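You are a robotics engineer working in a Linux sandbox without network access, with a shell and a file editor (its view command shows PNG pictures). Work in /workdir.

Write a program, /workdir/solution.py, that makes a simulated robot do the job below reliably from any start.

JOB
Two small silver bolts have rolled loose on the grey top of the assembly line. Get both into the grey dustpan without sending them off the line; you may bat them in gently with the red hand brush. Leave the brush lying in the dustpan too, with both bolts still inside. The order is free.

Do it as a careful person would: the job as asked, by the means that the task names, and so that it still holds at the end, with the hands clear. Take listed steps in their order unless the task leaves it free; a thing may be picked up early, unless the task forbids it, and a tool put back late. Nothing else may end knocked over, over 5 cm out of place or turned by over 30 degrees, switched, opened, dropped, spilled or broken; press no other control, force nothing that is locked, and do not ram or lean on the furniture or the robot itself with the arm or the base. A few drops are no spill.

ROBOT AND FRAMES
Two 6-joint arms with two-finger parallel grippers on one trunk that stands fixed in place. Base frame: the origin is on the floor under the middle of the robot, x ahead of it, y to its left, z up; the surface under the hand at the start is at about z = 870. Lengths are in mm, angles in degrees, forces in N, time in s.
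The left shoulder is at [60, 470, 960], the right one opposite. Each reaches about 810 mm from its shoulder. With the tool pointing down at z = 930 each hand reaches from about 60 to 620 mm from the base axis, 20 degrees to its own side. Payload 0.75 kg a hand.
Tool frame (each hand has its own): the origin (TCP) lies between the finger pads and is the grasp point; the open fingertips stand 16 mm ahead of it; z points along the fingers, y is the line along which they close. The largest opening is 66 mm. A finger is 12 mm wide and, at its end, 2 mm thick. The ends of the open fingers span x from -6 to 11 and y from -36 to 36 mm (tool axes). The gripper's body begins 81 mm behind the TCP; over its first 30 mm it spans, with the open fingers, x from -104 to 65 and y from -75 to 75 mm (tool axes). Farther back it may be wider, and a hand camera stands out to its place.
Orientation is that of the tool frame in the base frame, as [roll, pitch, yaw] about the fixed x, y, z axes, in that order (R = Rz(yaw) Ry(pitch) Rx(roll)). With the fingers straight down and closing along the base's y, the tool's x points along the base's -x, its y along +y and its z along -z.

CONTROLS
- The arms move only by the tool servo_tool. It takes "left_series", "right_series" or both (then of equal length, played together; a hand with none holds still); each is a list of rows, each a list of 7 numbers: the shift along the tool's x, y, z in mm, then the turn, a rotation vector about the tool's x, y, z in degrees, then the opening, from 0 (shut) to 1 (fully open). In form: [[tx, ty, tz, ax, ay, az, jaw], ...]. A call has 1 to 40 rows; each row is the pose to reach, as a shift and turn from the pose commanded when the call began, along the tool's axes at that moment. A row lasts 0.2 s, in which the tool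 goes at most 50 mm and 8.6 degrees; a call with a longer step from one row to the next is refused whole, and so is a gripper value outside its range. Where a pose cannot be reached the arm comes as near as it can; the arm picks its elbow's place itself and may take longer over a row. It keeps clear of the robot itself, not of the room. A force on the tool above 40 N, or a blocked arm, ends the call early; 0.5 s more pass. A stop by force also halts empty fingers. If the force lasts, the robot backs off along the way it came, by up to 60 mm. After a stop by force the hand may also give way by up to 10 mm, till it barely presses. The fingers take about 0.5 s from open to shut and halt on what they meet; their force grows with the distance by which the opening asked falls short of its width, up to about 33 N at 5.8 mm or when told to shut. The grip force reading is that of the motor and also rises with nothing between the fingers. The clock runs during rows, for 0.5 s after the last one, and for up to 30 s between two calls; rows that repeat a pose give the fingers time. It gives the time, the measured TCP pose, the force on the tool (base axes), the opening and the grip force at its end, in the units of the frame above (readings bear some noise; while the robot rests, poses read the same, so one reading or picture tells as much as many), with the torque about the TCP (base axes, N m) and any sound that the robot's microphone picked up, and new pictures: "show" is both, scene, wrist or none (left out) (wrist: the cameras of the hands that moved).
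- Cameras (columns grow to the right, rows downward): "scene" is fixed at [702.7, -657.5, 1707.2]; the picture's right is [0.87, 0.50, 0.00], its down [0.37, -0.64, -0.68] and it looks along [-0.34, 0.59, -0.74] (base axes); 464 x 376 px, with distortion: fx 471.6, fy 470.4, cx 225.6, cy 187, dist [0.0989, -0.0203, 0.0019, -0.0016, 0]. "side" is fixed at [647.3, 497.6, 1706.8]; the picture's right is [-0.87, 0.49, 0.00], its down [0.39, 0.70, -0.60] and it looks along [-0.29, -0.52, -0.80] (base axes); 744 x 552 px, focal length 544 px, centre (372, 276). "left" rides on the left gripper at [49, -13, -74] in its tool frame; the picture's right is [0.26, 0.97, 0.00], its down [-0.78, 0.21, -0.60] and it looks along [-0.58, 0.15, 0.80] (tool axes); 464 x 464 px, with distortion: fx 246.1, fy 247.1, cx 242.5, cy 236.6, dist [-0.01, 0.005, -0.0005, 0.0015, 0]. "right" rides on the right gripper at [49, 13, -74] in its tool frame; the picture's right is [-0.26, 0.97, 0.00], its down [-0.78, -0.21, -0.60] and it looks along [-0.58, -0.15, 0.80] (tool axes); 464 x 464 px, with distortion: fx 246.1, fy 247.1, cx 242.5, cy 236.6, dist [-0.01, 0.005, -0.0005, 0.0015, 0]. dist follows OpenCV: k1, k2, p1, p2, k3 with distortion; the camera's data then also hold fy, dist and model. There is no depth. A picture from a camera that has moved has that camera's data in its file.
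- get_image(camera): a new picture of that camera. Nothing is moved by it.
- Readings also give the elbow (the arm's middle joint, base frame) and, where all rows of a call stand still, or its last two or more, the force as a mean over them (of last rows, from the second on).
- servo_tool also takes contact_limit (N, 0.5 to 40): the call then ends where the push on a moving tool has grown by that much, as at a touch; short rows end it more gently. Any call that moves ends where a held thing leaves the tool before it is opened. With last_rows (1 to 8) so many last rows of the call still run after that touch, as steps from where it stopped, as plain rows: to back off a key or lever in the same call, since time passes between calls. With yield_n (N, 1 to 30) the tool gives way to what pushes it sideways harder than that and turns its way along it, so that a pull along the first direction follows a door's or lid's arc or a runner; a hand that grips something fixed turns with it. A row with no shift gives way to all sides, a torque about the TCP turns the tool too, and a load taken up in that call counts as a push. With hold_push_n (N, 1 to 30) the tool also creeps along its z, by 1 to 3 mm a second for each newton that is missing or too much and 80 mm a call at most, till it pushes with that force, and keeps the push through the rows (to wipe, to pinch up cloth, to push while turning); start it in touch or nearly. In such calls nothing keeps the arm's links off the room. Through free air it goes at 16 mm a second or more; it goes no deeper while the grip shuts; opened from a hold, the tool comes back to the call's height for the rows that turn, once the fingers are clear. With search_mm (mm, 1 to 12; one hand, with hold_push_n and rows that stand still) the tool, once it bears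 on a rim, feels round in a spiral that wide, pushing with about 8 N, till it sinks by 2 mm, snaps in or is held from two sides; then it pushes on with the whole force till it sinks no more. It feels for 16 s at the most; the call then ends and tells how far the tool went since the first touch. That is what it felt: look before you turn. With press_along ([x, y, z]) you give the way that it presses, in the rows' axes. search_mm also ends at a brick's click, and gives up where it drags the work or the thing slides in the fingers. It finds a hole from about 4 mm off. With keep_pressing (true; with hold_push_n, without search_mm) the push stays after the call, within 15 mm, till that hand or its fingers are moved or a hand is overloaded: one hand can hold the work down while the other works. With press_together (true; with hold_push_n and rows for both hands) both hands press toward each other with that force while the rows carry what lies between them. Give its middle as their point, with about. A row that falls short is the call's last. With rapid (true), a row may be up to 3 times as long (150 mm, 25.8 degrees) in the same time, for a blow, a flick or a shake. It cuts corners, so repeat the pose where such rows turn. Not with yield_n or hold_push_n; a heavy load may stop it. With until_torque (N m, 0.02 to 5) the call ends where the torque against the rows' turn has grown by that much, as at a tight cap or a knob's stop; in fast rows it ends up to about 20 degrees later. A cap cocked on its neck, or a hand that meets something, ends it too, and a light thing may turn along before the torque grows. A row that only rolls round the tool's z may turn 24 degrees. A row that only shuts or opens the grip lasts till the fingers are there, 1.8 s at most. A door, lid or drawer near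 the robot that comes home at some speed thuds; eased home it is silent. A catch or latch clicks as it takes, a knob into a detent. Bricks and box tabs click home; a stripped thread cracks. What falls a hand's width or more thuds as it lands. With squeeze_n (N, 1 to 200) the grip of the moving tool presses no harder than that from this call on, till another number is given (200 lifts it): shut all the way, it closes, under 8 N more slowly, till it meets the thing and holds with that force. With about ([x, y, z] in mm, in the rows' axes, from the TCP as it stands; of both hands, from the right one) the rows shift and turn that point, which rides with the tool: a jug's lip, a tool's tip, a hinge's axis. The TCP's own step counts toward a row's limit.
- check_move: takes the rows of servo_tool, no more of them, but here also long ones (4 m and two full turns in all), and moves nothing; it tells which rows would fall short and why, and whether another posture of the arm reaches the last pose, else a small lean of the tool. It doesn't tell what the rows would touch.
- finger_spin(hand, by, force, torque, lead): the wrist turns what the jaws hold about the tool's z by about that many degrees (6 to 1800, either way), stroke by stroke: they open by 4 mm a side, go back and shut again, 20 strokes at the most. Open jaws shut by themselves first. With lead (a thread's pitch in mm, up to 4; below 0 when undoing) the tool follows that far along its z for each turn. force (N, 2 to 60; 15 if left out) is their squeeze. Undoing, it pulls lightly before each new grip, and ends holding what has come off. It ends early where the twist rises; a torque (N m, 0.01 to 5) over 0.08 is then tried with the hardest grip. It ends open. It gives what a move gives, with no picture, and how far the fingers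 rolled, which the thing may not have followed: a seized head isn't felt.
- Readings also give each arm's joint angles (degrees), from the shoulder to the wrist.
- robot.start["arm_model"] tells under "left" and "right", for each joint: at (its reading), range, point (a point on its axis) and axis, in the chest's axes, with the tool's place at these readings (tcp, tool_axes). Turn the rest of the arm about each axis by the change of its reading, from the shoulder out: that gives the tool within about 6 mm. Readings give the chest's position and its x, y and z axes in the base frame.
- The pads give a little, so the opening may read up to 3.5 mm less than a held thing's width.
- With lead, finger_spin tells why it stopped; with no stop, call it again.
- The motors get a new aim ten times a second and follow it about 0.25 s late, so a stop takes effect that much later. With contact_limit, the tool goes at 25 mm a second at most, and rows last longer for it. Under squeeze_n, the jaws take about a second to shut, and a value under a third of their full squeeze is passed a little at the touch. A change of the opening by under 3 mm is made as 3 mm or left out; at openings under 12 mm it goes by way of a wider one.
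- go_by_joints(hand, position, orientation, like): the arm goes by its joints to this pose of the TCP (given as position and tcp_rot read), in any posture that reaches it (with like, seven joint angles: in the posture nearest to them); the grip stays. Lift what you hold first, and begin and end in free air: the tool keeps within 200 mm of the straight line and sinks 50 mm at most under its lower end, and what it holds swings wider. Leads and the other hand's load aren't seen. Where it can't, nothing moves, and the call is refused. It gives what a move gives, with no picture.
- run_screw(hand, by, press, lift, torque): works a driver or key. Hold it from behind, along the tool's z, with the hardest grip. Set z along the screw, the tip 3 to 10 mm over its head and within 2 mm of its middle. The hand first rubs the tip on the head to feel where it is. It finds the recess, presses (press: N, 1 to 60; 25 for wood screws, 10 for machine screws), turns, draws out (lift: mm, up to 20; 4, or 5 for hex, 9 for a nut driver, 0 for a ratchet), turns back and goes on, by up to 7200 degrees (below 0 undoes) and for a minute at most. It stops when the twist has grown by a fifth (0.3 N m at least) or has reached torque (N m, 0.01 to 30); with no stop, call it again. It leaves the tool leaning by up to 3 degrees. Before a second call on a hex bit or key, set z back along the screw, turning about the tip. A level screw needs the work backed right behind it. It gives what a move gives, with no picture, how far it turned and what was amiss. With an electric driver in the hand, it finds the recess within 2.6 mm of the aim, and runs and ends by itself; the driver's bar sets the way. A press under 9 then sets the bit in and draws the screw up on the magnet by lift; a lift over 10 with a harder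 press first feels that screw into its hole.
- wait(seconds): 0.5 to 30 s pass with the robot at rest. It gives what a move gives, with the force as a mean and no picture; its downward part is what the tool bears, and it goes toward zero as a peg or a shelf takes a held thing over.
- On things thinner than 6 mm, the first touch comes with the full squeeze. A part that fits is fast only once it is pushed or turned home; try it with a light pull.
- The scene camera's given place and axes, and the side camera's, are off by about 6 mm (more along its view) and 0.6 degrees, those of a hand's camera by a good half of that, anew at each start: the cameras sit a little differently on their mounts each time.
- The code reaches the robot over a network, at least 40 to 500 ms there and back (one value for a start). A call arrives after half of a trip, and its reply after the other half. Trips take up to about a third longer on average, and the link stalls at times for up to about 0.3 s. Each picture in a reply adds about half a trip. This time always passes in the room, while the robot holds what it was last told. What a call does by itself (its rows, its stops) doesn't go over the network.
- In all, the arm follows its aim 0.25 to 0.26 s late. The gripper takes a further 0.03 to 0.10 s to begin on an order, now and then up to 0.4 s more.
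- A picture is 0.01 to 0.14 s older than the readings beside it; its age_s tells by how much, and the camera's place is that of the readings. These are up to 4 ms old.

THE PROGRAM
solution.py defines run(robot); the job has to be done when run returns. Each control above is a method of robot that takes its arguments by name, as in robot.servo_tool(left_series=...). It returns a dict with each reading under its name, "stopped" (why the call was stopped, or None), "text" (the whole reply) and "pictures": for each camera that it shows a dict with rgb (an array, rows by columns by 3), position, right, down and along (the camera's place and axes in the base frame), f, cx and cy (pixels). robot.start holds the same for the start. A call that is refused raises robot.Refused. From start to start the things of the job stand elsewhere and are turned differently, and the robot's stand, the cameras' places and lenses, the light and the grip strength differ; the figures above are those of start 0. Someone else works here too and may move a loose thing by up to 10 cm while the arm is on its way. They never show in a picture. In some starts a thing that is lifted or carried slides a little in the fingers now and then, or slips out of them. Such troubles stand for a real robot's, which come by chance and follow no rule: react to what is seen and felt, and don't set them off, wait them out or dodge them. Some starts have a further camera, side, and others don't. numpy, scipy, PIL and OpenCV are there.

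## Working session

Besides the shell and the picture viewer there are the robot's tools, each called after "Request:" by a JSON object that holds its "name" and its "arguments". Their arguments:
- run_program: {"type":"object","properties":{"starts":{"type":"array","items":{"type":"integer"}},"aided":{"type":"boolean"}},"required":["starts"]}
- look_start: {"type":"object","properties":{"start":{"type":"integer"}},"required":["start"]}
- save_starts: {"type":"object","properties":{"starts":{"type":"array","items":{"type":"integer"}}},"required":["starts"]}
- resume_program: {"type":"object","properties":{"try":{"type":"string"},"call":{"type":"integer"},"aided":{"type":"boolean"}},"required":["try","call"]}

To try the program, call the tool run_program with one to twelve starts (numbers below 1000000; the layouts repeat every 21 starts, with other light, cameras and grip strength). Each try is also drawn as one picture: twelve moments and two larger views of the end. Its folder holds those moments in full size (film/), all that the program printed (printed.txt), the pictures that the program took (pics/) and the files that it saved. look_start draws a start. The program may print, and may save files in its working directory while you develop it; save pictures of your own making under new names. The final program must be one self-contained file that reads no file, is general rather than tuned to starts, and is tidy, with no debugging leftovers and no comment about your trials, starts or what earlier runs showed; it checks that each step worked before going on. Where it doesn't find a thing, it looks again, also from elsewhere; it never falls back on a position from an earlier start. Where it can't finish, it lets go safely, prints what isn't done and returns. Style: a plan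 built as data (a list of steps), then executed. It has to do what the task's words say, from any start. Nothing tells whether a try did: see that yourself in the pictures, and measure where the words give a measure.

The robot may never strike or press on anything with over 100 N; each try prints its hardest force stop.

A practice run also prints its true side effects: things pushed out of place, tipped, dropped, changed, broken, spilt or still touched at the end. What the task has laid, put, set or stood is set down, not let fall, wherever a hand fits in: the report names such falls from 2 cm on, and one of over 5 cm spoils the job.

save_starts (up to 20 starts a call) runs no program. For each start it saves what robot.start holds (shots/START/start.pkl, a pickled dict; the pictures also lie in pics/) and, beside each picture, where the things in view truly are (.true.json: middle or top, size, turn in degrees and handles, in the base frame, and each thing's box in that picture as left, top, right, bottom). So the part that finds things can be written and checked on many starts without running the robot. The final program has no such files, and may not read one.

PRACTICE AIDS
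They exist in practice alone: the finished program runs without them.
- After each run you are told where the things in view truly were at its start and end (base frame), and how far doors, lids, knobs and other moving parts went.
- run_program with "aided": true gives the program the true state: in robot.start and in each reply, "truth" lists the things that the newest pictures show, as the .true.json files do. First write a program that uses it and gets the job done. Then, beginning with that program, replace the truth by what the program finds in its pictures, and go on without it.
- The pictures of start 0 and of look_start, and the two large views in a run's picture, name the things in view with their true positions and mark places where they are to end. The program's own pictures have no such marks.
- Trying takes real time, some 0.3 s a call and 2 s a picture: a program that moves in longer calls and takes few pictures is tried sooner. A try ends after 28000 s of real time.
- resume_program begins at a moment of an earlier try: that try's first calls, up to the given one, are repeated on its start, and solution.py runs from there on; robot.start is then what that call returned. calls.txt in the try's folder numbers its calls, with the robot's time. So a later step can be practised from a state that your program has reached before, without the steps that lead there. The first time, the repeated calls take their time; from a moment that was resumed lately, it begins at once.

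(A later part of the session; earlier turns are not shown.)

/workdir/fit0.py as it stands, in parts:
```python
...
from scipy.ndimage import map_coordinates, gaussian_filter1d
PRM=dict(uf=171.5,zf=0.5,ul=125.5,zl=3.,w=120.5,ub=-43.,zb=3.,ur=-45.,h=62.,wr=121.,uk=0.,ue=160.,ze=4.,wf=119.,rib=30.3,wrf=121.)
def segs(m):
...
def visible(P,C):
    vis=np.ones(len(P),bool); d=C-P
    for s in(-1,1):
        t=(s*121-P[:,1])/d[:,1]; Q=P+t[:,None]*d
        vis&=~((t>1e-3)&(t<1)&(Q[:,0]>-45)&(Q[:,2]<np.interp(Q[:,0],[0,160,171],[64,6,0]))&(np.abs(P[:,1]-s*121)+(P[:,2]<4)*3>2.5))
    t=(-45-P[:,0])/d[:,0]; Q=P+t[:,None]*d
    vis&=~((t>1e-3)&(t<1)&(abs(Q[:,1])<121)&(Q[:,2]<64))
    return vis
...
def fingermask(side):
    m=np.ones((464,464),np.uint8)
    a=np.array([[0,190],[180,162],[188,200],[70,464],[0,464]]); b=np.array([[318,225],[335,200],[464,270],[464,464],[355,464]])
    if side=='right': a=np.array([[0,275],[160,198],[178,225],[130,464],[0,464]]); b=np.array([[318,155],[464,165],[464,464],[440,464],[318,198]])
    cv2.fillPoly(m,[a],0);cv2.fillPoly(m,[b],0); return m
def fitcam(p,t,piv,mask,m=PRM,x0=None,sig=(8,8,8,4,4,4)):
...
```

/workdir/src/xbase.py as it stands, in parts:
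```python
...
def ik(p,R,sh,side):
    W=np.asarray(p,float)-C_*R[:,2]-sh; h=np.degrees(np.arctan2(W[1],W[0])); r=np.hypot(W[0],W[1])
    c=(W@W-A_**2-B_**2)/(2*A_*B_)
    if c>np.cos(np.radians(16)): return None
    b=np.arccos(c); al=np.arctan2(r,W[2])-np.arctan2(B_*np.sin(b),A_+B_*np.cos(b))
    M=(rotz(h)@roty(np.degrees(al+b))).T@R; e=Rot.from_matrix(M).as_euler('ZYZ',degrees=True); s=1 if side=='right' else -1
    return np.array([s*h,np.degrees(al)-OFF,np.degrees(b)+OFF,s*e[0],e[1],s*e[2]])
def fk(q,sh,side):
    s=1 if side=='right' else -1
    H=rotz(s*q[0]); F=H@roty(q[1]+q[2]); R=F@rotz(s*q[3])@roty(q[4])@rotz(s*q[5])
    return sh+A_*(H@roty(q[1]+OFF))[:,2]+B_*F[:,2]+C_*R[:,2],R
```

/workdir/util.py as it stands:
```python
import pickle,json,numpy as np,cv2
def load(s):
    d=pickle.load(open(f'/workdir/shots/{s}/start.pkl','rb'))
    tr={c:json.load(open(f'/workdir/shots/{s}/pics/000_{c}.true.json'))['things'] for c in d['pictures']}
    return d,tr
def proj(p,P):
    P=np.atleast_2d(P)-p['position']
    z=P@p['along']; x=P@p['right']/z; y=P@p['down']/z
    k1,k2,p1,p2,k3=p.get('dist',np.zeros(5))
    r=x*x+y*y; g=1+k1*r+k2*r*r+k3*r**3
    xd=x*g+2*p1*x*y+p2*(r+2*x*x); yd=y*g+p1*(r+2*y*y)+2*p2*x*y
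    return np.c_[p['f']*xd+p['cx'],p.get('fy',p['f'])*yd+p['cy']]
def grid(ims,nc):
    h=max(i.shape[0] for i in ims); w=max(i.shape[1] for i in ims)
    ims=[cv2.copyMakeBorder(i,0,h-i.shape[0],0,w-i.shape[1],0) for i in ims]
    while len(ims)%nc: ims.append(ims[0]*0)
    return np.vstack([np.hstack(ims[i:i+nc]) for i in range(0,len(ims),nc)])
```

Request:
{"name": "run_program", "arguments": {"starts": [5,8,12,16], "aided": true}}

```text
start 5: the program ran to its end; ended at 139 s after 67 calls; force stops 0; side effects: none; picture: runs/004_start5/film.png
truly, at the start (base frame, mm): terminal bolt middle [453.0, 274.0, 875.0], turned 2.0 degrees; dustpan middle [452.0, 100.0, 902.0], turned 0.0 degrees; terminal bolt middle [528.0, 273.0, 875.0], turned -103.0 degrees; hand brush middle [456.0, -169.0, 909.0], turned 128.0 degrees
truly, at the end (base frame, mm): terminal bolt middle [453.0, 274.0, 875.0], turned 2.0 degrees; dustpan middle [452.0, 100.0, 902.0], turned 0.0 degrees; terminal bolt middle [528.0, 273.0, 875.0], turned -103.0 degrees; hand brush middle [456.0, -169.0, 909.0], turned 128.0 degrees
-11.9] rot=[-1.   0.8 -0.2] F=[-24.9, -17.3, -7.8] w=66.0 q=[36.8, 44.1, 0.0, 40.2, 33.4, 69.8, -54.3] stop=None
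right small t=112.1 cmd=[ 509.   -8. 1023.] err=[ -2.1   0.6 -11.2] rot=[-0.6  1.1 -0.2] F=[-24.5, -16.9, -7.4] w=66.0 q=[36.7, 44.6, 0.0, 39.9, 33.6, 69.9, -56.4] stop=None
right small t=113.7 cmd=[ 487.   13. 1034.] err=[  1.9  -2.4 -14.4] rot=[-1.2  1.1 -0.2] F=[-21.7, -17.4, -7.8] w=66.0 q=[38.9, 44.6, 0.0, 38.6, 33.8, 70.5, -57.7] stop=None
right pan t=118.0 cmd=[ 357.   47. 1023.] err=[ 1.2 -2.4 -9.7] rot=[-0.9  0.5 -0. ] F=[-7.8, -23.2, -7.0] w=66.0 q=[68.1, 34.1, 0.0, 55.0, -26.7, 70.1, 53.4] stop=None
right small t=119.6 cmd=[ 351.   48. 1021.] err=[ 0.  -1.5 -8.7] rot=[-0.9  0.7 -0.2] F=[-4.0, -18.2, -4.5] w=66.0 q=[69.1, 34.3, 0.0, 54.8, -27.7, 71.0, 53.4] stop=None
right small t=120.9 cmd=[ 350.   58. 1020.] err=[ 0.1 -3.5 -9.5] rot=[-1.4  0.6 -0.1] F=[-7.7, -22.5, -5.2] w=66.0 q=[69.5, 35.6, 0.0, 53.2, -27.6, 70.5, 53.8] stop=None
right pan t=124.5 cmd=[ 476.  -31. 1013.] err=[-2.  -0.8 -9.8] rot=[-0.7  0.5 -0.1] F=[-15.7, -10.8, -4.5] w=66.0 q=[39.6, 28.7, 0.0, 68.6, 28.1, 51.9, -46.2] stop=None
right small t=126.0 cmd=[ 477.  -34. 1013.] err=[-1.2 -0.9 -9.5] rot=[-1.1  0.6  0.3] F=[-17.2, -12.9, -4.7] w=66.0 q=[39.0, 29.0, 0.0, 67.9, 28.7, 53.1, -47.2] stop=None
right small t=127.3 cmd=[474. -37. 994.] err=[-0.3 -1.9 -4.1] rot=[-0.5  0.3  0.1] F=[3.2, 0.9, 5.8] w=66.0 q=[39.1, 29.1, 0.0, 69.7, 27.9, 52.6, -46.5] stop=None
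right pan t=129.9 cmd=[ 436.   19. 1022.] err=[ 1.  -3.3 -9.6] rot=[-0.8  0.7 -0. ] F=[-13.7, -19.0, -6.8] w=66.0 q=[53.3, 30.9, 0.0, 60.7, -4.3, 55.0, 7.7] stop=None
right small t=131.4 cmd=[ 437.   18. 1037.] err=[  1.2  -1.6 -21.2] rot=[-2.   1.4  0.1] F=[2.1, 1.3, -1.0] w=66.0 q=[53.3, 30.9, 0.0, 60.3, -4.3, 54.9, 8.3] stop=None
right small t=132.8 cmd=[ 445.   17. 1047.] err=[  0.8   1.3 -26.1] rot=[-2.1  1.4  0.1] F=[9.2, 13.5, 2.6] w=66.0 q=[52.4, 30.9, 0.0, 60.0, -2.9, 53.1, 9.0] stop=None
right pan t=135.7 cmd=[ 5.000e+02 -1.000e+00  1.069e+03] err=[ -1.3  -0.  -11.6] rot=[-1.   0.6 -0.1] F=[-14.4, -9.7, -5.1] w=66.0 q=[38.1, 41.8, 0.0, 37.0, 31.4, 70.7, -47.3] stop=None
right small t=137.2 cmd=[ 507.  -10. 1053.] err=[-1.4  1.  -8.8] rot=[-0.6  0.4  0.2] F=[-3.9, -0.9, 1.7] w=66.0 q=[37.2, 42.9, 0.0, 36.8, 31.0, 71.7, -47.3] stop=None
right small t=138.6 cmd=[ 507.  -10. 1054.] err=[ -0.6   0.4 -10.1] rot=[-0.9  0.3 -0.2] F=[-5.3, -1.8, 0.8] w=66.0 q=[37.1, 42.9, 0.0, 36.8, 31.1, 71.8, -47.3] stop=None

start 8: the program ran to its end; ended at 114 s after 67 calls; force stops 0; side effects: none; picture: runs/004_start8/film.png
truly, at the start (base frame, mm): terminal bolt middle [541.0, 199.0, 875.0], turned -31.0 degrees; dustpan middle [552.0, 50.0, 902.0], turned 0.0 degrees; terminal bolt middle [614.0, 202.0, 875.0], turned -56.0 degrees; hand brush middle [646.0, -208.0, 909.0], turned 22.0 degrees
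truly, at the end (base frame, mm): terminal bolt middle [541.0, 199.0, 875.0], turned -31.0 degrees; dustpan middle [552.0, 50.0, 902.0], turned 0.0 degrees; terminal bolt middle [614.0, 202.0, 875.0], turned -56.0 degrees; hand brush middle [646.0, -208.0, 909.0], turned 22.0 degrees
rr=[-1.2 -0.1 -9.6] rot=[-0.8  0.7 -0.1] F=[-27.3, -10.9, -9.0] w=65.9 q=[24.1, 45.4, 0.0, 31.7, 34.8, 78.8, -55.2] stop=None
right small t=92.5 cmd=[ 586. -118. 1054.] err=[-2.   0.4 -8.1] rot=[-0.6  0.6  0.2] F=[-11.6, -4.9, -0.5] w=65.9 q=[23.7, 45.5, 0.0, 31.6, 34.8, 78.8, -55.3] stop=None
right small t=93.7 cmd=[ 584. -118. 1059.] err=[ 0.6 -1.5 -8.3] rot=[-0.6  0.8 -0.2] F=[-27.6, -12.7, -9.7] w=65.9 q=[23.8, 45.5, 0.0, 30.4, 33.6, 79.5, -54.3] stop=None
right pan t=96.2 cmd=[ 516.  -59. 1071.] err=[ 0.6 -0.5 -8.9] rot=[-0.7  0.7  0.2] F=[-18.4, -17.5, -10.2] w=65.9 q=[40.7, 39.1, 0.0, 34.6, 3.9, 79.5, -8.0] stop=None
right small t=97.5 cmd=[ 524.  -62. 1064.] err=[-2.7  0.7 -7.9] rot=[-0.7  1.   0.3] F=[-21.6, -18.0, -10.2] w=65.9 q=[40.5, 40.2, 0.0, 33.7, 3.3, 79.6, -7.1] stop=None
right small t=98.6 cmd=[ 522.  -58. 1062.] err=[ 0.9 -0.6 -8.3] rot=[-0.8  0.6 -0.6] F=[-22.7, -19.8, -11.7] w=65.9 q=[40.6, 41.2, 0.0, 32.2, 3.4, 80.0, -7.7] stop=None
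right pan t=101.2 cmd=[ 579. -119. 1014.] err=[-0.7 -1.7 -9.8] rot=[-0.6  0.7 -0.1] F=[-23.7, -9.5, -5.5] w=65.9 q=[24.4, 41.9, 0.0, 45.0, 33.1, 71.4, -58.9] stop=None
right small t=102.4 cmd=[ 585. -130. 1006.] err=[-1.   0.8 -5.5] rot=[-0.2  0.6  0.2] F=[-1.6, -0.4, 4.9] w=65.9 q=[23.7, 42.3, 0.0, 44.9, 32.5, 71.5, -59.4] stop=None
right small t=103.6 cmd=[ 589. -140.  992.] err=[ 0.3 -0.7 -6. ] rot=[-0.6  0.3  0.1] F=[-2.9, 0.7, 2.9] w=65.9 q=[22.4, 43.1, 0.0, 45.8, 32.6, 71.6, -59.4] stop=None
right pan t=106.8 cmd=[ 511.   -4. 1040.] err=[  0.6  -0.9 -10.2] rot=[-0.8  0.8  0. ] F=[-14.3, -17.9, -5.6] w=65.9 q=[50.6, 34.9, 0.0, 54.5, -19.9, 51.6, 29.3] stop=None
right small t=108.0 cmd=[ 522.   -7. 1041.] err=[ -2.7  -0.7 -11.2] rot=[-0.9  1.2 -0. ] F=[-15.6, -17.9, -4.1] w=65.9 q=[50.3, 35.3, 0.0, 54.2, -22.0, 50.9, 29.7] stop=None
right small t=109.5 cmd=[ 545.  -27. 1051.] err=[ -1.    0.3 -11.2] rot=[-1.   0.9  0.1] F=[-5.1, -5.0, 1.9] w=65.9 q=[47.8, 35.3, 0.0, 53.4, -23.2, 49.8, 29.0] stop=None
right pan t=112.1 cmd=[ 558.  -29. 1040.] err=[ -1.9  -0.1 -10.5] rot=[-0.9  0.6  0. ] F=[-22.9, -17.4, -7.5] w=65.9 q=[38.2, 40.9, 0.0, 42.4, 13.3, 58.4, -20.8] stop=None
right small t=113.3 cmd=[ 566.  -44. 1031.] err=[ 0.3  1.6 -7.2] rot=[-0.2  0.6 -0.1] F=[-1.3, -0.7, 1.1] w=65.9 q=[37.0, 41.1, 0.0, 42.9, 12.6, 58.7, -21.7] stop=None
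right small t=114.5 cmd=[ 563.  -42. 1024.] err=[ 0.7 -0.9 -7.6] rot=[-0.6  0.2  0. ] F=[-12.0, -8.3, -2.0] w=65.9 q=[37.0, 41.3, 0.0, 43.5, 12.8, 58.9, -21.8] stop=None

start 12: the program ran to its end; ended at 121 s after 67 calls; force stops 0; side effects: none; picture: runs/004_start12/film.png
truly, at the start (base frame, mm): terminal bolt middle [472.0, 301.0, 875.0], turned -12.0 degrees; dustpan middle [499.0, 71.0, 902.0], turned -178.0 degrees; terminal bolt middle [685.0, 253.0, 875.0], turned 103.0 degrees; hand brush middle [508.0, -225.0, 909.0], turned -14.0 degrees
truly, at the end (base frame, mm): terminal bolt middle [472.0, 301.0, 875.0], turned -12.0 degrees; dustpan middle [499.0, 71.0, 902.0], turned -178.0 degrees; terminal bolt middle [685.0, 253.0, 875.0], turned 103.0 degrees; hand brush middle [508.0, -225.0, 909.0], turned -14.0 degrees
.3 -7. ] rot=[-0.8  0.3 -0.1] F=[-9.0, -16.0, -9.3] w=65.9 q=[58.3, 16.6, 0.0, 67.9, -3.6, 77.2, 10.6] stop=None
right small t=100.3 cmd=[ 334.  -42. 1089.] err=[ 1.  -2.  -9.1] rot=[-1.3  0.7 -0.4] F=[-8.2, -15.8, -10.5] w=65.9 q=[58.5, 16.7, 0.0, 66.1, -3.3, 77.9, 9.5] stop=None
right small t=101.5 cmd=[ 330.  -37. 1100.] err=[  0.9  -1.1 -16.6] rot=[-2.1  1.2 -0.2] F=[-5.5, -8.9, -7.6] w=65.9 q=[59.1, 16.7, 0.0, 65.5, -3.1, 77.7, 9.4] stop=None
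right pan t=104.5 cmd=[ 440.  -39. 1027.] err=[-1.8 -1.1 -9.1] rot=[-1.   0.6 -0.1] F=[-16.3, -10.6, -4.1] w=65.9 q=[38.0, 25.8, 0.0, 71.4, 37.8, 60.4, -64.6] stop=None
right small t=105.7 cmd=[ 442.  -38. 1024.] err=[-2.6 -0.3 -8.8] rot=[-0.7  0.8  0. ] F=[-15.6, -11.3, -4.3] w=65.9 q=[37.9, 26.6, 0.0, 70.6, 37.7, 60.7, -66.8] stop=None
right small t=106.9 cmd=[ 423.  -20. 1034.] err=[  1.7  -2.6 -14.8] rot=[-1.2  0.8 -0.1] F=[-12.0, -10.9, -4.9] w=65.9 q=[40.0, 26.7, 0.0, 70.0, 38.2, 60.7, -68.6] stop=None
right pan t=109.1 cmd=[ 429.   -3. 1013.] err=[ 0.5 -1.4 -9.6] rot=[-0.8  0.5 -0. ] F=[-12.2, -14.2, -4.8] w=65.9 q=[46.6, 35.2, 0.0, 52.4, 15.7, 71.6, -37.4] stop=None
right small t=110.3 cmd=[ 432.  -10. 1024.] err=[ -1.    1.7 -18. ] rot=[-1.4  1.4  0.3] F=[-12.2, -10.9, -8.0] w=65.9 q=[46.3, 35.2, 0.0, 51.7, 15.3, 72.7, -37.3] stop=None
right small t=111.5 cmd=[ 427.   -9. 1020.] err=[  2.9  -0.3 -15.3] rot=[-1.1  0.7  0.2] F=[1.7, 0.1, 0.6] w=65.9 q=[46.6, 35.2, 0.0, 51.7, 14.4, 73.1, -36.2] stop=None
right pan t=115.0 cmd=[ 288.   14. 1032.] err=[  0.2  -1.1 -11.8] rot=[-1.4  0.8  0.1] F=[-4.6, -16.4, -7.9] w=65.9 q=[71.5, 25.9, 0.0, 64.1, -18.8, 76.7, 53.4] stop=None
right small t=116.3 cmd=[ 293.   16. 1025.] err=[-1.8 -2.3 -7.2] rot=[-1.1  0.6  0.2] F=[-5.8, -17.9, -4.1] w=65.9 q=[71.5, 26.4, 0.0, 63.7, -19.6, 76.7, 53.4] stop=None
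right small t=117.5 cmd=[ 300.   17. 1033.] err=[-2.2 -2.5 -9.5] rot=[-1.5  0.5  0.2] F=[-6.9, -17.8, -5.9] w=65.9 q=[70.5, 26.4, 0.0, 62.7, -18.8, 76.6, 53.0] stop=None
right pan t=119.0 cmd=[ 287.    7. 1023.] err=[  1.2   1.4 -22. ] rot=[-2.5  1.2 -0.1] F=[6.5, 20.6, 3.1] w=65.9 q=[73.9, 21.4, 0.0, 77.9, -28.9, 63.9, 60.1] stop=None
right small t=120.3 cmd=[ 282.    7. 1021.] err=[  2.    1.6 -21.3] rot=[-2.1  0.9 -0.1] F=[6.2, 19.9, 2.1] w=65.9 q=[74.8, 21.2, 0.0, 78.6, -30.3, 63.8, 60.4] stop=None
right small t=121.5 cmd=[ 280.   19. 1022.] err=[  1.3  -2.9 -12.8] rot=[-1.9  0.6 -0.3] F=[-2.3, -12.3, -3.2] w=65.9 q=[75.2, 21.2, 0.0, 77.2, -30.3, 63.6, 60.8] stop=None

start 16: the program ran to its end; ended at 111 s after 67 calls; force stops 0; side effects: none; picture: runs/004_start16/film.png
truly, at the start (base frame, mm): terminal bolt middle [498.0, 244.0, 875.0], turned 54.0 degrees; dustpan middle [564.0, -15.0, 902.0], turned -1.0 degrees; terminal bolt middle [642.0, 317.0, 875.0], turned 74.0 degrees; hand brush middle [563.0, -304.0, 909.0], turned 155.0 degrees
truly, at the end (base frame, mm): terminal bolt middle [498.0, 244.0, 875.0], turned 54.0 degrees; dustpan middle [564.0, -15.0, 902.0], turned -1.0 degrees; terminal bolt middle [642.0, 317.0, 875.0], turned 74.0 degrees; hand brush middle [563.0, -304.0, 909.0], turned 155.0 degrees
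 err=[  3.    0.1 -23.9] rot=[-1.3  2.1 -0.1] F=[-6.5, -5.2, -8.4] w=66.1 q=[35.9, 29.0, 0.0, 54.5, 4.3, 71.1, -8.6] stop=None
right small t=89.6 cmd=[ 528. -120. 1065.] err=[-1.6  0.8 -8.6] rot=[-0.5  1.1  0.3] F=[-18.4, -12.1, -7.7] w=66.1 q=[35.7, 29.0, 0.0, 53.2, 3.7, 71.4, -8.0] stop=None
right small t=90.8 cmd=[ 527. -116. 1064.] err=[ 0.5 -1.7 -8. ] rot=[-0.8  0.8 -0.5] F=[-14.6, -10.5, -5.6] w=66.1 q=[35.8, 29.6, 0.0, 52.3, 3.7, 71.8, -8.6] stop=None
right pan t=92.8 cmd=[ 565. -134. 1058.] err=[-0.8 -1.1 -9.2] rot=[-0.5  0.8 -0.1] F=[-20.1, -9.7, -7.8] w=66.1 q=[28.3, 38.5, 0.0, 38.7, 16.5, 79.5, -34.6] stop=None
right small t=94.0 cmd=[ 559. -130. 1051.] err=[ 1.2 -1.  -6.6] rot=[-0.2  0.6 -0.1] F=[5.6, 1.7, 5.6] w=66.1 q=[29.0, 39.0, 0.0, 38.3, 15.9, 80.5, -34.6] stop=None
right small t=95.2 cmd=[ 552. -123. 1051.] err=[ 0.8 -1.9 -8.8] rot=[-0.4  0.7 -0.3] F=[-23.0, -13.8, -9.9] w=66.1 q=[29.9, 39.0, 0.0, 38.4, 15.8, 81.0, -35.4] stop=None
right pan t=99.0 cmd=[ 484.  -20. 1058.] err=[  0.2   0.1 -10.1] rot=[-0.9  0.8  0.2] F=[-11.6, -19.7, -8.1] w=66.1 q=[56.7, 41.2, 0.0, 38.5, -33.4, 77.4, 55.4] stop=None
right small t=100.2 cmd=[ 477.  -20. 1068.] err=[  2.    2.7 -24.5] rot=[-2.   1.5  0. ] F=[14.2, 21.1, 6.7] w=66.1 q=[56.9, 41.2, 0.0, 38.6, -32.0, 78.0, 56.3] stop=None
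right small t=101.4 cmd=[ 478.  -23. 1096.] err=[  2.4   5.1 -31.4] rot=[-2.3  2.1  0. ] F=[10.6, 16.3, 3.7] w=66.1 q=[56.9, 40.3, 0.0, 37.0, -32.6, 78.0, 56.5] stop=None
right pan t=103.6 cmd=[ 519.  -62. 1040.] err=[  0.5   3.8 -29.3] rot=[-2.   1.7 -0.1] F=[15.0, 17.4, 1.7] w=66.1 q=[47.1, 28.6, 0.0, 68.3, -22.8, 46.4, 33.6] stop=None
right small t=104.8 cmd=[ 530.  -65. 1042.] err=[ -1.8   1.2 -25.8] rot=[-1.8  2.2 -0.1] F=[-4.0, -4.3, -3.7] w=66.1 q=[46.4, 28.5, 0.0, 67.8, -24.3, 46.2, 33.1] stop=None
right small t=106.0 cmd=[ 550.  -84. 1051.] err=[ -1.1   1.4 -28.2] rot=[-1.8  2.7 -0.2] F=[-2.0, -1.1, -5.6] w=66.1 q=[43.8, 28.5, 0.0, 67.4, -24.9, 45.1, 32.4] stop=None
right pan t=108.4 cmd=[ 564.  -91. 1040.] err=[ -1.9  -0.7 -10.6] rot=[-0.7  0.8 -0. ] F=[-19.0, -10.4, -5.9] w=66.1 q=[33.3, 30.8, 0.0, 60.2, 15.2, 51.1, -23.6] stop=None
right small t=109.7 cmd=[ 569. -106. 1031.] err=[ -1.    0.4 -11.4] rot=[-0.4  1.   0.3] F=[7.8, 5.0, 5.9] w=66.1 q=[32.0, 30.8, 0.0, 61.4, 14.6, 51.3, -25.2] stop=None
right small t=110.8 cmd=[ 567. -104. 1024.] err=[ 0.2 -2.1 -6.5] rot=[-0.4  0.2 -0.2] F=[-5.6, -3.8, 0.2] w=66.1 q=[32.1, 31.0, 0.0, 61.5, 14.5, 51.5, -24.4] stop=None
```

```bash
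cd /workdir; grep -vE '^(left|right) (pan|small)' runs/004_start8/printed.txt | grep -vE '^(right_|chest|left_elbow|left_gr)' | cut -c1-250 | head -70
cat > t4.py <<'E'
from util import *
exec(open('src/xbase.py').read())
np.set_printoptions(suppress=True,precision=2,linewidth=150)
def jac(q,sh,side):
    p,R=fk(q,sh,side); J=np.zeros((6,6))
    for j in range(6):
        d=np.zeros(6);d[j]=.01; p2,R2=fk(q+d,sh,side); J[:3,j]=(p2-p)/1000; J[3:,j]=Rot.from_matrix(R2@R.T).as_rotvec()
    return J/np.radians(.01)
for s in (5,8,12,16):
    L=pickle.load(open(f'runs/004_start{s}/log.pkl','rb'))
    for side in('right','left'):
        sh=np.array([60,470 if side=='left' else -470,960.]); E=[];T=[];G=[]
        for e in L:
            if e['side']!=side or e['tag'] not in('pan','small'): continue
            r=e['r']; q=np.delete(r[side+'_joint angles'],2); qc=ik(e['cp'],e['cR'],sh,side)
            if qc is None: continue
            w=np.r_[r[side+'_force'],r[side+'_torque']]; J=jac(q,sh,side); E.append(q-qc);T.append(J.T@w); G.append(J[2])
        E=np.array(E);T=np.array(T);G=np.array(G)
        print(s,side,'min',E.min(0),'max',E.max(0))
        o=''
        for j in range(6):
            X=np.c_[T[:,j],G[:,j]]; c=np.linalg.lstsq(X,E[:,j],rcond=None)[0]; o+=f" [{c[0]:.2f} {c[1]:.2f} sd {np.std(E[:,j]-X@c):.2f}]"
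        print('    ',o)
E
python3 t4.py
```

```text
right  t=3.2 cmd=[ 300. -400. 1150.] err=[ 3.4 -2.4 -1.8] rot=[ 0.8  0.8 -0.2] F=[8.1, 3.8, 3.7] w=65.9 q=[14.8, -17.5, 0.0, 91.3, 1.0, 106.7, -1.1] stop=None
time_s: 4.6
left_position: [327.8, 201.6, 1095.9]
left_tcp_rot: [-180.0, -1.2, 135.4]
left_force: [-9.4, 8.6, -5.9]
left_torque: [0.39, 0.27, 0.0]
left_joint angles: [45.0, 5.1, 0.0, 76.8, 0.0, 99.3, 0.4]
ri
left sync t=5.6 cmd=[ 330.  200. 1100.] err=[-1.9  1.4 -4. ] rot=[0.8 0.8 0.2] F=[-8.6, 7.6, -4.0] w=65.9 q=[45.0, 5.2, 0.0, 76.8, 0.0, 99.2, 0.2] stop=None
left  t=51.5 cmd=[ 450.  430. 1050.] err=[-0.1 -3.  -9.3] rot=[ 0.2  1.2 -0.2] F=[-7.9, 0.3, -6.9] w=65.9 q=[6.3, 7.2, 0.0, 84.7, -0.1, 89.3, 0.2] stop=None
left  t=53.4 cmd=[450. 430. 930.] err=[-1.7 -1.6 -0.9] rot=[ 0.1  0.1 -0. ] F=[1.3, 0.0, 6.0] w=65.9 q=[6.2, 10.6, 0.0, 101.9, -0.1, 67.7, 0.2] stop=None
time_s: 58.0
left_position: [448.7, 428.6, 908.2]
left_tcp_rot: [179.9, -0.1, 174.1]
left_force: [2.5, -0.2, 5.9]
left_mean force: [1.41, -0.33, 6.28]
left_torque: [0.01, 0.44, -0.01]
left_joint angles: [6.1, 12.3, 0.0, 103.8, -0.1, 64.0, 0.2]
left joints allow a turn about the tool's z of: [170.0, -170.0]
time_s: 59.2
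left_position: [448.5, 428.6, 907.9]
left_tcp_rot: [179.9, -0.2, 174.1]
left_force: [0.2, 0.3, 5.6]
left_mean force: [1.58, -0.49, 6.17]
left_torque: [-0.06, 0.42, -0.02]
left_joint angles: [6.1, 12.3, 0.0, 103.9, -0.1, 64.0, 0.2]
time_s: 60.4
left_position: [444.9, 428.8, 930.3]
left_tcp_rot: [179.9, -2.6, 174.1]
left_force: [1.1, 0.4, -9.5]
left_mean force: [0.76, 0.27, -8.3]
left_torque: [0.01, -0.45, 0.01]
left_joint angles: [6.2, 11.5, 0.0, 100.5, -0.1, 70.7, 0.3]
time_s: 62.0
left_position: [447.2, 428.6, 927.8]
left_tcp_rot: [179.9, -1.6, 174.1]
left_force: [-5.5, 0.7, -3.2]
left_torque: [-0.1, -0.41, -0.02]
left_joint angles: [6.1, 11.5, 0.0, 101.0, -0.1, 69.2, 0.3]
left joints allow a turn about the tool's z of: [170.0, -170.0]
stopped in row 4 (left hand): the force on the tool changed by as much as was asked; the commanded pose now lies on the row's line, as far along as the tool got
time_s: 63.4
left_position: [452.1, 427.8, 1084.1]
left_tcp_rot: [179.9, -2.0, 174.1]
left_force: [-3.1, 0.4, -7.8]
left_torque: [-0.03, -0.34, -0.01]
left_joint angles: [6.2, 8.6, 0.0, 74.5, -0.1, 98.9, 0.2]
left  t=65.3 cmd=[ 300.  400. 1150.] err=[ 4.6 -2.8 47.5] rot=[ 0.6  1.7 -0. ] F=[2.5, 0.2, -7.8] w=65.9 q=[16.6, -12.7, 0.0, 76.7, -0.2, 117.8, 0.2] stop=None
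time_s: 66.7
left_position: [304.2, 397.2, 1198.0]
left_tcp_rot: [179.9, -1.7, 163.6]
left_force: [3.2, 0.5, -6.6]
left_torque: [-0.17, -0.32, -0.03]
left_joint angles: [16.7, -12.8, 0.0, 76.7, -0.2, 117.9, 0.2]
right sync t=67.7 cmd=[ 330. -200. 1100.] err=[-1.5 -2.  -4.6] rot=[-0.5  1.1  0.1] F=[-7.3, -8.8, -4.4] w=65.9 q=[44.8, 5.2, 0.0, 76.8, 0.4, 99.2, -0.3] stop=None
5 right min [-0.36 -0.13 -0.6  -0.64 -0.86 -0.52] max [0.28 2.77 2.15 0.37 0.97 0.31]
      [0.08 508382626668.93 sd 0.14] [-0.07 -1.64 sd 0.82] [0.04 -1.52 sd 0.54] [0.18 -3.38 sd 0.17] [-0.00 0.24 sd 0.47] [1.10 -427103941229.96 sd 0.21]
5 left min [-0.32 -0.22 -0.31 -0.51 -0.39 -0.72] max [0.3  2.45 1.1  0.54 0.69 0.49]
      [0.07 176734201837.94 sd 0.14] [-0.19 -2.04 sd 0.77] [0.07 -1.08 sd 0.29] [-0.19 -2.81 sd 0.20] [-0.04 -1.24 sd 0.25] [2.04 428567992037.42 sd 0.28]
8 right min [-0.27 -0.39 -0.19 -0.53 -0.7  -0.57] max [0.22 2.59 2.05 0.65 0.39 0.57]
      [0.04 -30436367709.80 sd 0.11] [-0.10 -1.22 sd 0.67] [0.06 -1.39 sd 0.50] [0.44 -3.81 sd 0.18] [-0.02 0.23 sd 0.29] [0.63 -317567300853.35 sd 0.24]
8 left min [-0.27  0.15 -0.46 -0.66 -0.49 -0.74] max [0.23 2.78 1.04 0.73 0.67 0.4 ]
      [0.04 0.00 sd 0.13] [-0.03 -2.12 sd 0.80] [0.07 -0.86 sd 0.28] [-0.03 -3.98 sd 0.19] [-0.02 -0.86 sd 0.28] [1.86 -204692333930.62 sd 0.24]
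12 right min [-0.27  0.13 -0.27 -0.57 -0.67 -0.65] max [0.39 2.53 1.45 0.8  0.52 0.29]
      [0.05 61781267725.24 sd 0.17] [-0.05 -1.99 sd 0.73] [0.07 -0.89 sd 0.29] [-0.21 -4.39 sd 0.19] [0.00 -0.74 sd 0.30] [1.12 0.00 sd 0.25]
12 left min [-0.2   0.06 -0.39 -0.22 -0.51 -0.5 ] max [0.26 2.31 1.28 0.4  0.5  0.3 ]
      [0.04 -83019935354.98 sd 0.12] [-0.11 -1.71 sd 0.72] [0.11 -0.95 sd 0.23] [0.18 -3.19 sd 0.11] [-0.04 -0.21 sd 0.27] [2.10 35759144335.55 sd 0.20]
16 right min [-0.26 -0.05 -0.88 -0.5  -0.68 -0.49] max [0.28 2.99 1.62 0.85 0.91 0.55]
      [0.02 0.00 sd 0.12] [-0.07 -2.48 sd 0.93] [0.02 -1.09 sd 0.49] [0.69 -2.52 sd 0.22] [0.01 -0.45 sd 0.38] [-1.36 -717117570225.12 sd 0.24]
16 left min [-0.27 -0.34 -0.57 -0.52 -0.79 -0.74] max [0.41 2.65 2.39 0.64 0.74 0.73]
      [0.03 -58632493803.01 sd 0.17] [-0.02 -2.15 sd 0.88] [0.03 -1.32 sd 0.66] [0.15 -4.25 sd 0.17] [0.02 -0.42 sd 0.37] [0.18 580881062528.82 sd 0.31]
```

```bash
cd /workdir; cat > t5.py <<'E'
from util import *
exec(open('src/xbase.py').read())
np.set_printoptions(suppress=True,precision=2,linewidth=170)
rows=[]
for s in (5,8,12,16):
    L=pickle.load(open(f'runs/004_start{s}/log.pkl','rb'))
    for side in('right','left'):
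        sh=np.array([60,470 if side=='left' else -470,960.]); prev=None
        for e in L:
            if e['side']!=side or e['tag'] not in('pan','small','sync'): continue
            r=e['r']; q=np.delete(r[side+'_joint angles'],2); qc=ik(e['cp'],e['cR'],sh,side)
            if qc is None: continue
            if prev is not None:
                # direction at the end of the straight path
                p0,R0=prev[2],prev[3]; w=Rot.from_matrix(R0.T@e['cR']).as_rotvec()
                qb=ik(p0+.9*(e['cp']-p0),R0@Rot.from_rotvec(.9*w).as_matrix(),sh,side)
                rows.append((s,side,e['tag'],q,qc,prev[0],prev[1],qb))
            prev=(q,qc,e['cp'],e['cR'])
for j in range(6):
    for tag in('pan','small'):
        o=f'joint {j} {tag}: '
        for sg in(1,-1):
            x=[(r[3][j]-r[4][j]) for r in rows if r[2]==tag and sg*(r[3][j]-r[5][j])>(3 if tag=='pan' else .15) and r[7] is not None and sg*(r[4][j]-r[7][j])>0]
            if x: o+=f' dir{sg:+d} n={len(x)} mean {np.mean(x):.2f} sd {np.std(x):.2f} [{min(x):.2f},{max(x):.2f}]'
        x=[(r[3][j]-r[4][j]) for r in rows if r[2]==tag and abs(r[3][j]-r[5][j])<=.15]
        if x: o+=f' stuck n={len(x)} [{min(x):.2f},{max(x):.2f}]'
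        print(o)
for r in rows:
    if r[0]==16 and r[1]=='left': print(r[2][:3],r[3][1:3],'dq',r[3]-r[5],'err',r[3]-r[4])
E
python3 t5.py
```

```text
joint 0 pan:  dir+1 n=33 mean -0.16 sd 0.09 [-0.36,-0.02] dir-1 n=31 mean 0.15 sd 0.11 [-0.06,0.41]
joint 0 small:  dir+1 n=33 mean -0.13 sd 0.07 [-0.27,0.04] dir-1 n=63 mean 0.11 sd 0.10 [-0.12,0.38] stuck n=47 [-0.27,0.30]
joint 1 pan:  dir+1 n=34 mean 0.30 sd 0.30 [-0.34,1.37] dir-1 n=12 mean 2.45 sd 0.28 [2.03,2.99] stuck n=1 [0.35,0.35]
joint 1 small:  dir+1 n=44 mean 0.40 sd 0.23 [0.02,1.08] dir-1 n=11 mean 2.36 sd 0.25 [2.08,2.87] stuck n=81 [-0.39,2.78]
joint 2 pan:  dir+1 n=17 mean 0.08 sd 0.35 [-0.60,0.92] dir-1 n=36 mean 0.93 sd 0.58 [-0.88,2.39] stuck n=1 [0.39,0.39]
joint 2 small:  dir+1 n=33 mean 0.09 sd 0.31 [-0.54,0.80] dir-1 n=52 mean 0.62 sd 0.33 [0.01,1.33] stuck n=40 [-0.20,1.93]
joint 3 pan:  dir+1 n=31 mean -0.28 sd 0.20 [-0.61,0.21] dir-1 n=34 mean 0.29 sd 0.22 [-0.23,0.80]
joint 3 small:  dir+1 n=36 mean -0.14 sd 0.26 [-0.66,0.40] dir-1 n=55 mean 0.17 sd 0.23 [-0.33,0.85] stuck n=44 [-0.59,0.54]
joint 4 pan:  dir+1 n=26 mean -0.27 sd 0.31 [-0.86,0.40] dir-1 n=18 mean 0.24 sd 0.30 [-0.20,0.97] stuck n=1 [-0.12,-0.12]
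joint 4 small:  dir+1 n=49 mean -0.10 sd 0.30 [-0.68,0.74] dir-1 n=41 mean 0.29 sd 0.28 [-0.20,0.88] stuck n=45 [-0.73,0.53]
joint 5 pan:  dir+1 n=35 mean -0.31 sd 0.23 [-0.74,0.30] dir-1 n=35 mean 0.11 sd 0.25 [-0.38,0.73]
joint 5 small:  dir+1 n=48 mean -0.18 sd 0.17 [-0.74,0.12] dir-1 n=50 mean 0.06 sd 0.23 [-0.47,0.57] stuck n=30 [-0.57,0.29]
pan [37.6 44.6] dq [-19.8  32.6 -31.7  22.2 -21.6 -46.8] err [ 0.41  0.55  0.51 -0.52  0.08  0.73]
sma [37.7 44.3] dq [-2.2  0.1 -0.3  0.   0.4 -0.2] err [ 0.38  2.16  0.35 -0.18  0.31  0.35]
sma [37.3 44.5] dq [ 1.3 -0.4  0.2  1.3  0.   0.3] err [-0.01  2.65  0.85 -0.52 -0.21  0.12]
pan [23.9 74.4] dq [ 24.1 -13.4  29.9 -39.6 -28.2  74.2] err [-0.16  1.58  0.19  0.31 -0.12 -0.17]
sma [23.9 74.5] dq [ 0.   0.   0.1 -0.6  0.2  0.6] err [-0.09  1.5   0.26  0.11 -0.4  -0.28]
sma [23.8 75.1] dq [ 0.2 -0.1  0.6 -0.3  0.8 -0.3] err [-0.14  2.05  0.28  0.22 -0.3   0.27]
pan [49.3 29.1] dq [  2.5  25.5 -46.   -2.4  26.9  10.4] err [-0.08  0.09  1.63  0.22 -0.54  0.3 ]
sma [51.1 28.4] dq [-2.4  1.8 -0.7 -0.1  1.5 -1.4] err [ 0.06  1.01 -0.57  0.39  0.74 -0.35]
pan [48.6 31.9] dq [ 2.3 -2.5  3.5 -4.6 -8.6  1.5] err [-0.24  2.5   0.92  0.51 -0.2  -0.21]
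sma [48.6 32.8] dq [-0.5  0.   0.9 -0.3  0.3  0.1] err [ 0.13  1.33  1.86  0.26 -0.31  0.23]
sma [48.6 32.4] dq [-0.3  0.  -0.4 -0.9  0.9 -0.7] err [ 0.02  0.99  1.24  0.28 -0.08 -0.  ]
pan [27.5 66.5] dq [  0.5 -21.1  34.1   1.  -19.7  -1. ] err [-0.17  2.65  0.03  0.1   0.58  0.11]
sma [27.4 67.3] dq [-0.3 -0.1  0.8  0.7  0.6 -0.2] err [ 0.03  2.37  0.27  0.27 -0.39 -0.26]
sma [27.4 67.4] dq [-0.2  0.   0.1 -0.3  0.3  0.5] err [ 0.31  2.47  0.43 -0.11 -0.07  0.11]
pan [30.4 59.7] dq [ -2.4   3.   -7.7  12.   10.3 -12.9] err [ 0.08  0.35  0.88  0.01 -0.1   0.15]
sma [30.4 60.4] dq [-0.1  0.   0.7 -0.3  0.   0. ] err [-0.    1.36  0.08  0.49  0.14 -0.26]
sma [30.4 60.3] dq [-0.4  0.  -0.1 -0.3 -0.7 -0.3] err [ 0.11  1.55  0.43  0.29  0.37 -0.21]
pan [47.4 32.1] dq [ -1.5  17.  -28.2   3.9  15.2  -4.1] err [-0.03 -0.34  2.39  0.21 -0.79 -0.21]
sma [47.7 31. ] dq [ 0.2  0.3 -1.1  0.   0.1  0.7] err [-0.09  0.23  1.33  0.02 -0.09 -0.05]
sma [47.9 30.1] dq [-0.2  0.2 -0.9  0.4  0.3 -0.8] err [ 0.08  1.12  0.37  0.06  0.39 -0.16]
pan [22.  81.8] dq [-12.7 -25.9  51.7  24.8 -34.4 -47.1] err [ 0.17  2.34  0.22 -0.38  0.01  0.37]
sma [22.6 81.5] dq [-2.1  0.6 -0.3 -0.1  0.9 -0.6] err [ 0.04  0.45  0.48  0.1   0.22 -0.2 ]
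sma [23.1 81.5] dq [-1.3  0.5  0.  -0.4 -0.1  0.6] err [ 0.16  0.45 -0.2   0.06  0.35  0.01]
pan [32. 52.] dq [ 21.2   8.9 -29.5 -39.3  16.5  62.6] err [-0.25  0.91 -0.07  0.64  0.4  -0.7 ]
sma [32.3 52. ] dq [ 0.1  0.3  0.  -0.1 -0.3  0.5] err [-0.27  0.59 -0.18  0.33  0.72 -0.74]
sma [32.2 52.1] dq [ 1.6 -0.1  0.1 -0.2 -0.8  0.2] err [-0.1   0.74  0.4   0.25  0.31  0.02]
```

```bash
cd /workdir; python3 - <<'E'
import re
s=open('fit0.py').read()
s=s.replace("PRM=dict(uf=171.5,zf=0.5,ul=125.5,zl=3.,w=120.5,ub=-43.,zb=3.,ur=-45.,h=62.,wr=121.,uk=0.,ue=160.,ze=4.,wf=119.,rib=30.3,wrf=121.)","PRM=dict(uf=171.5,zf=1.,ul=125.8,zl=5.,w=120.,ub=-42.3,zb=3.,ur=-42.4,h=49.5,wr=120.5,uk=10.,ue=160.,ze=4.5,wf=120.,rib=30.3,wrf=120.5)")
s=s.replace("np.interp(Q[:,0],[0,160,171],[64,6,0])","np.interp(Q[:,0],[10,160,171],[49,4,0])").replace("(Q[:,2]<64)","(Q[:,2]<48)").replace("t=(-45-P","t=(-42.4-P").replace("Q[:,0]>-45","Q[:,0]>-42")
open('fit0.py','w').write(s)
E
cat > t6.py <<'E'
from fit0 import *
exec(open('src/xbase.py').read())
np.set_printoptions(suppress=True,precision=1,linewidth=170)
out=[]
for s in (5,8,12,16):
    L=pickle.load(open(f'runs/004_start{s}/log.pkl','rb'))
    t=[t for t in load(s)[1]['scene'] if t['name']=='dustpan'][0]
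    for side in('left','right'):
        sh=np.array([60,470 if side=='left' else -470,960.]); D=[]
        for e in L:
            if e['side']!=side or e['tag']!='pan': continue
            r=e['r'];p=r['pictures'][side];piv=np.array(r[side+'_position'])
            b=fitcam(p,t,piv,fingermask(side)); x=b[1]; q=np.delete(r[side+'_joint angles'],2)
            out.append((s,side,q,x,b[0],len(b[2]),p,t,piv))
            if b[0]>.75*len(b[2]) and len(b[2])>50: D.append((q,x))
        def res(z):
            o=[]
            for q,x in D:
                p0,R0=fk(q,sh,side);p1,R1=fk(q+z[:6],sh,side)
                o.append(np.r_[p1-p0+R0@z[6:9]-x[:3],(Rot.from_matrix(R1@R0.T).as_rotvec(degrees=True)-x[3:])*4])
            return np.array(o)
        z=least_squares(lambda z:np.r_[res(z).ravel(),z[:6]*.5,z[6:]/3],np.zeros(9),loss='soft_l1',f_scale=2).x
        X=np.array([x for q,x in D])
        print(s,side,len(D),'mean',X.mean(0),'sd',X.std(0),'| offs',z,'res',np.sqrt((res(z)**2).mean(0))/[1,1,1,4,4,4])
pickle.dump(out,open('obs1.pkl','wb'))
E
python3 t6.py
```

```text
5 left 9 mean [ 3.1  1.4  0.3 -1.5  2.9 -0.1] sd [2.6 4.4 1.8 0.9 0.7 0.8] | offs [-1.5 -0.  -0.2  3.5  1.2 -1.8 -6.   0.4  0.4] res [2.  1.5 2.9 0.3 0.3 0.4]
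5 right 8 mean [-4.1  0.8  1.1  0.3 -1.4  2.9] sd [2.7 2.2 3.  0.8 1.3 0.7] | offs [-0.7 -1.1  1.1  1.5 -0.6 -4.5  2.5  7.   4.8] res [1.4 2.1 2.3 0.2 0.3 0.3]
8 left 9 mean [4.6 2.  0.4 0.8 1.8 0.1] sd [3.2 3.5 2.4 0.5 0.3 0.9] | offs [-0.5  0.8 -0.8  0.4  2.1 -0.3 -8.1  1.6 -1.2] res [1.5 1.2 2.8 0.2 0.4 0.2]
8 right 9 mean [ 4.2  1.4 -1.1 -4.5 -1.2  0.6] sd [3.1 3.4 5.2 0.3 0.4 0.4] | offs [  1.2   1.   -0.7  -4.3   1.8   0.2 -10.   -3.2  -2.7] res [1.  2.  0.9 0.2 0.5 0.2]
12 left 9 mean [ 1.8 -3.9  3.4  1.7 -1.3 -2.8] sd [0.9 2.3 1.6 0.6 0.4 0.5] | offs [ 0.8  0.7 -1.2 -1.6  0.7 -2.2 -1.7  0.6 -1.4] res [0.8 1.9 1.2 0.4 0.3 0.3]
12 right 9 mean [-5.8 -9.2  5.5  0.3  0.8  3.8] sd [4.9 2.6 3.  1.3 1.4 0.7] | offs [-1.  -0.1 -0.5  3.2  0.7 -5.6  8.7 -1.1 -7.6] res [0.8 2.1 1.7 0.3 0.3 0.2]
16 left 9 mean [-1.6 -7.3  4.9 -0.  -2.8 -1.2] sd [2.5 1.8 3.7 0.5 0.3 0.7] | offs [ 1.4 -0.3 -0.1 -2.2 -1.6  0.4  1.5  3.3  2.3] res [1.7 1.6 1.6 0.2 0.3 0.3]
16 right 9 mean [-1.3 -3.  -0.  -1.   1.5 -0.2] sd [2.3 4.2 3.2 0.7 0.5 0.9] | offs [-0.5  0.6 -0.3  0.   1.5 -0.3 -3.9  3.8 -4.9] res [1.6 4.2 3.3 0.6 0.6 0.7]
```

```bash
cd /workdir
cat > t7.py <<'E'
from util import *
ims=[]
for c in('left','right'):
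    A=np.array([load(s)[0]['pictures'][c]['rgb'].astype(float).mean(2) for s in range(40)])
    M=(A<60).mean(0)
    ims.append(cv2.resize((M*255).astype(np.uint8)[120:320,110:370],None,fx=3.5,fy=3.5,interpolation=cv2.INTER_NEAREST))
ims=[cv2.cvtColor(i,cv2.COLOR_GRAY2BGR) for i in ims]
top=np.hstack(ims)
r=[]
for s,c in[(0,'side'),(7,'side'),(17,'scene'),(18,'side'),(6,'scene'),(15,'scene')]:
    d,tr=load(s);p=d['pictures'][c]
    y,x=np.meshgrid(np.arange(700,-800,-2.5),np.arange(1000,100,-2.5))
    q=proj(p,np.c_[x.ravel(),y.ravel(),np.full(x.size,870)]).reshape(*x.shape,2).astype(np.float32)
    im=cv2.remap(p['rgb'][:,:,::-1].copy(),q[...,0],q[...,1],cv2.INTER_LINEAR)
    for X in range(200,1000,100): cv2.putText(im,f'-{X}',(0,int((1000-X)/2.5)+4),0,.4,(0,255,255))
    for Y in range(-600,700,200): cv2.putText(im,f'|{Y}',(int((700-Y)/2.5),12),0,.4,(0,255,255))
    cv2.putText(im,str(s),(560,350),0,.6,(0,255,255),2); r.append(im)
cv2.imwrite('v/a.png',grid([top,grid(r,3)],1))
E
python3 t7.py
```

```text
(no output)
```

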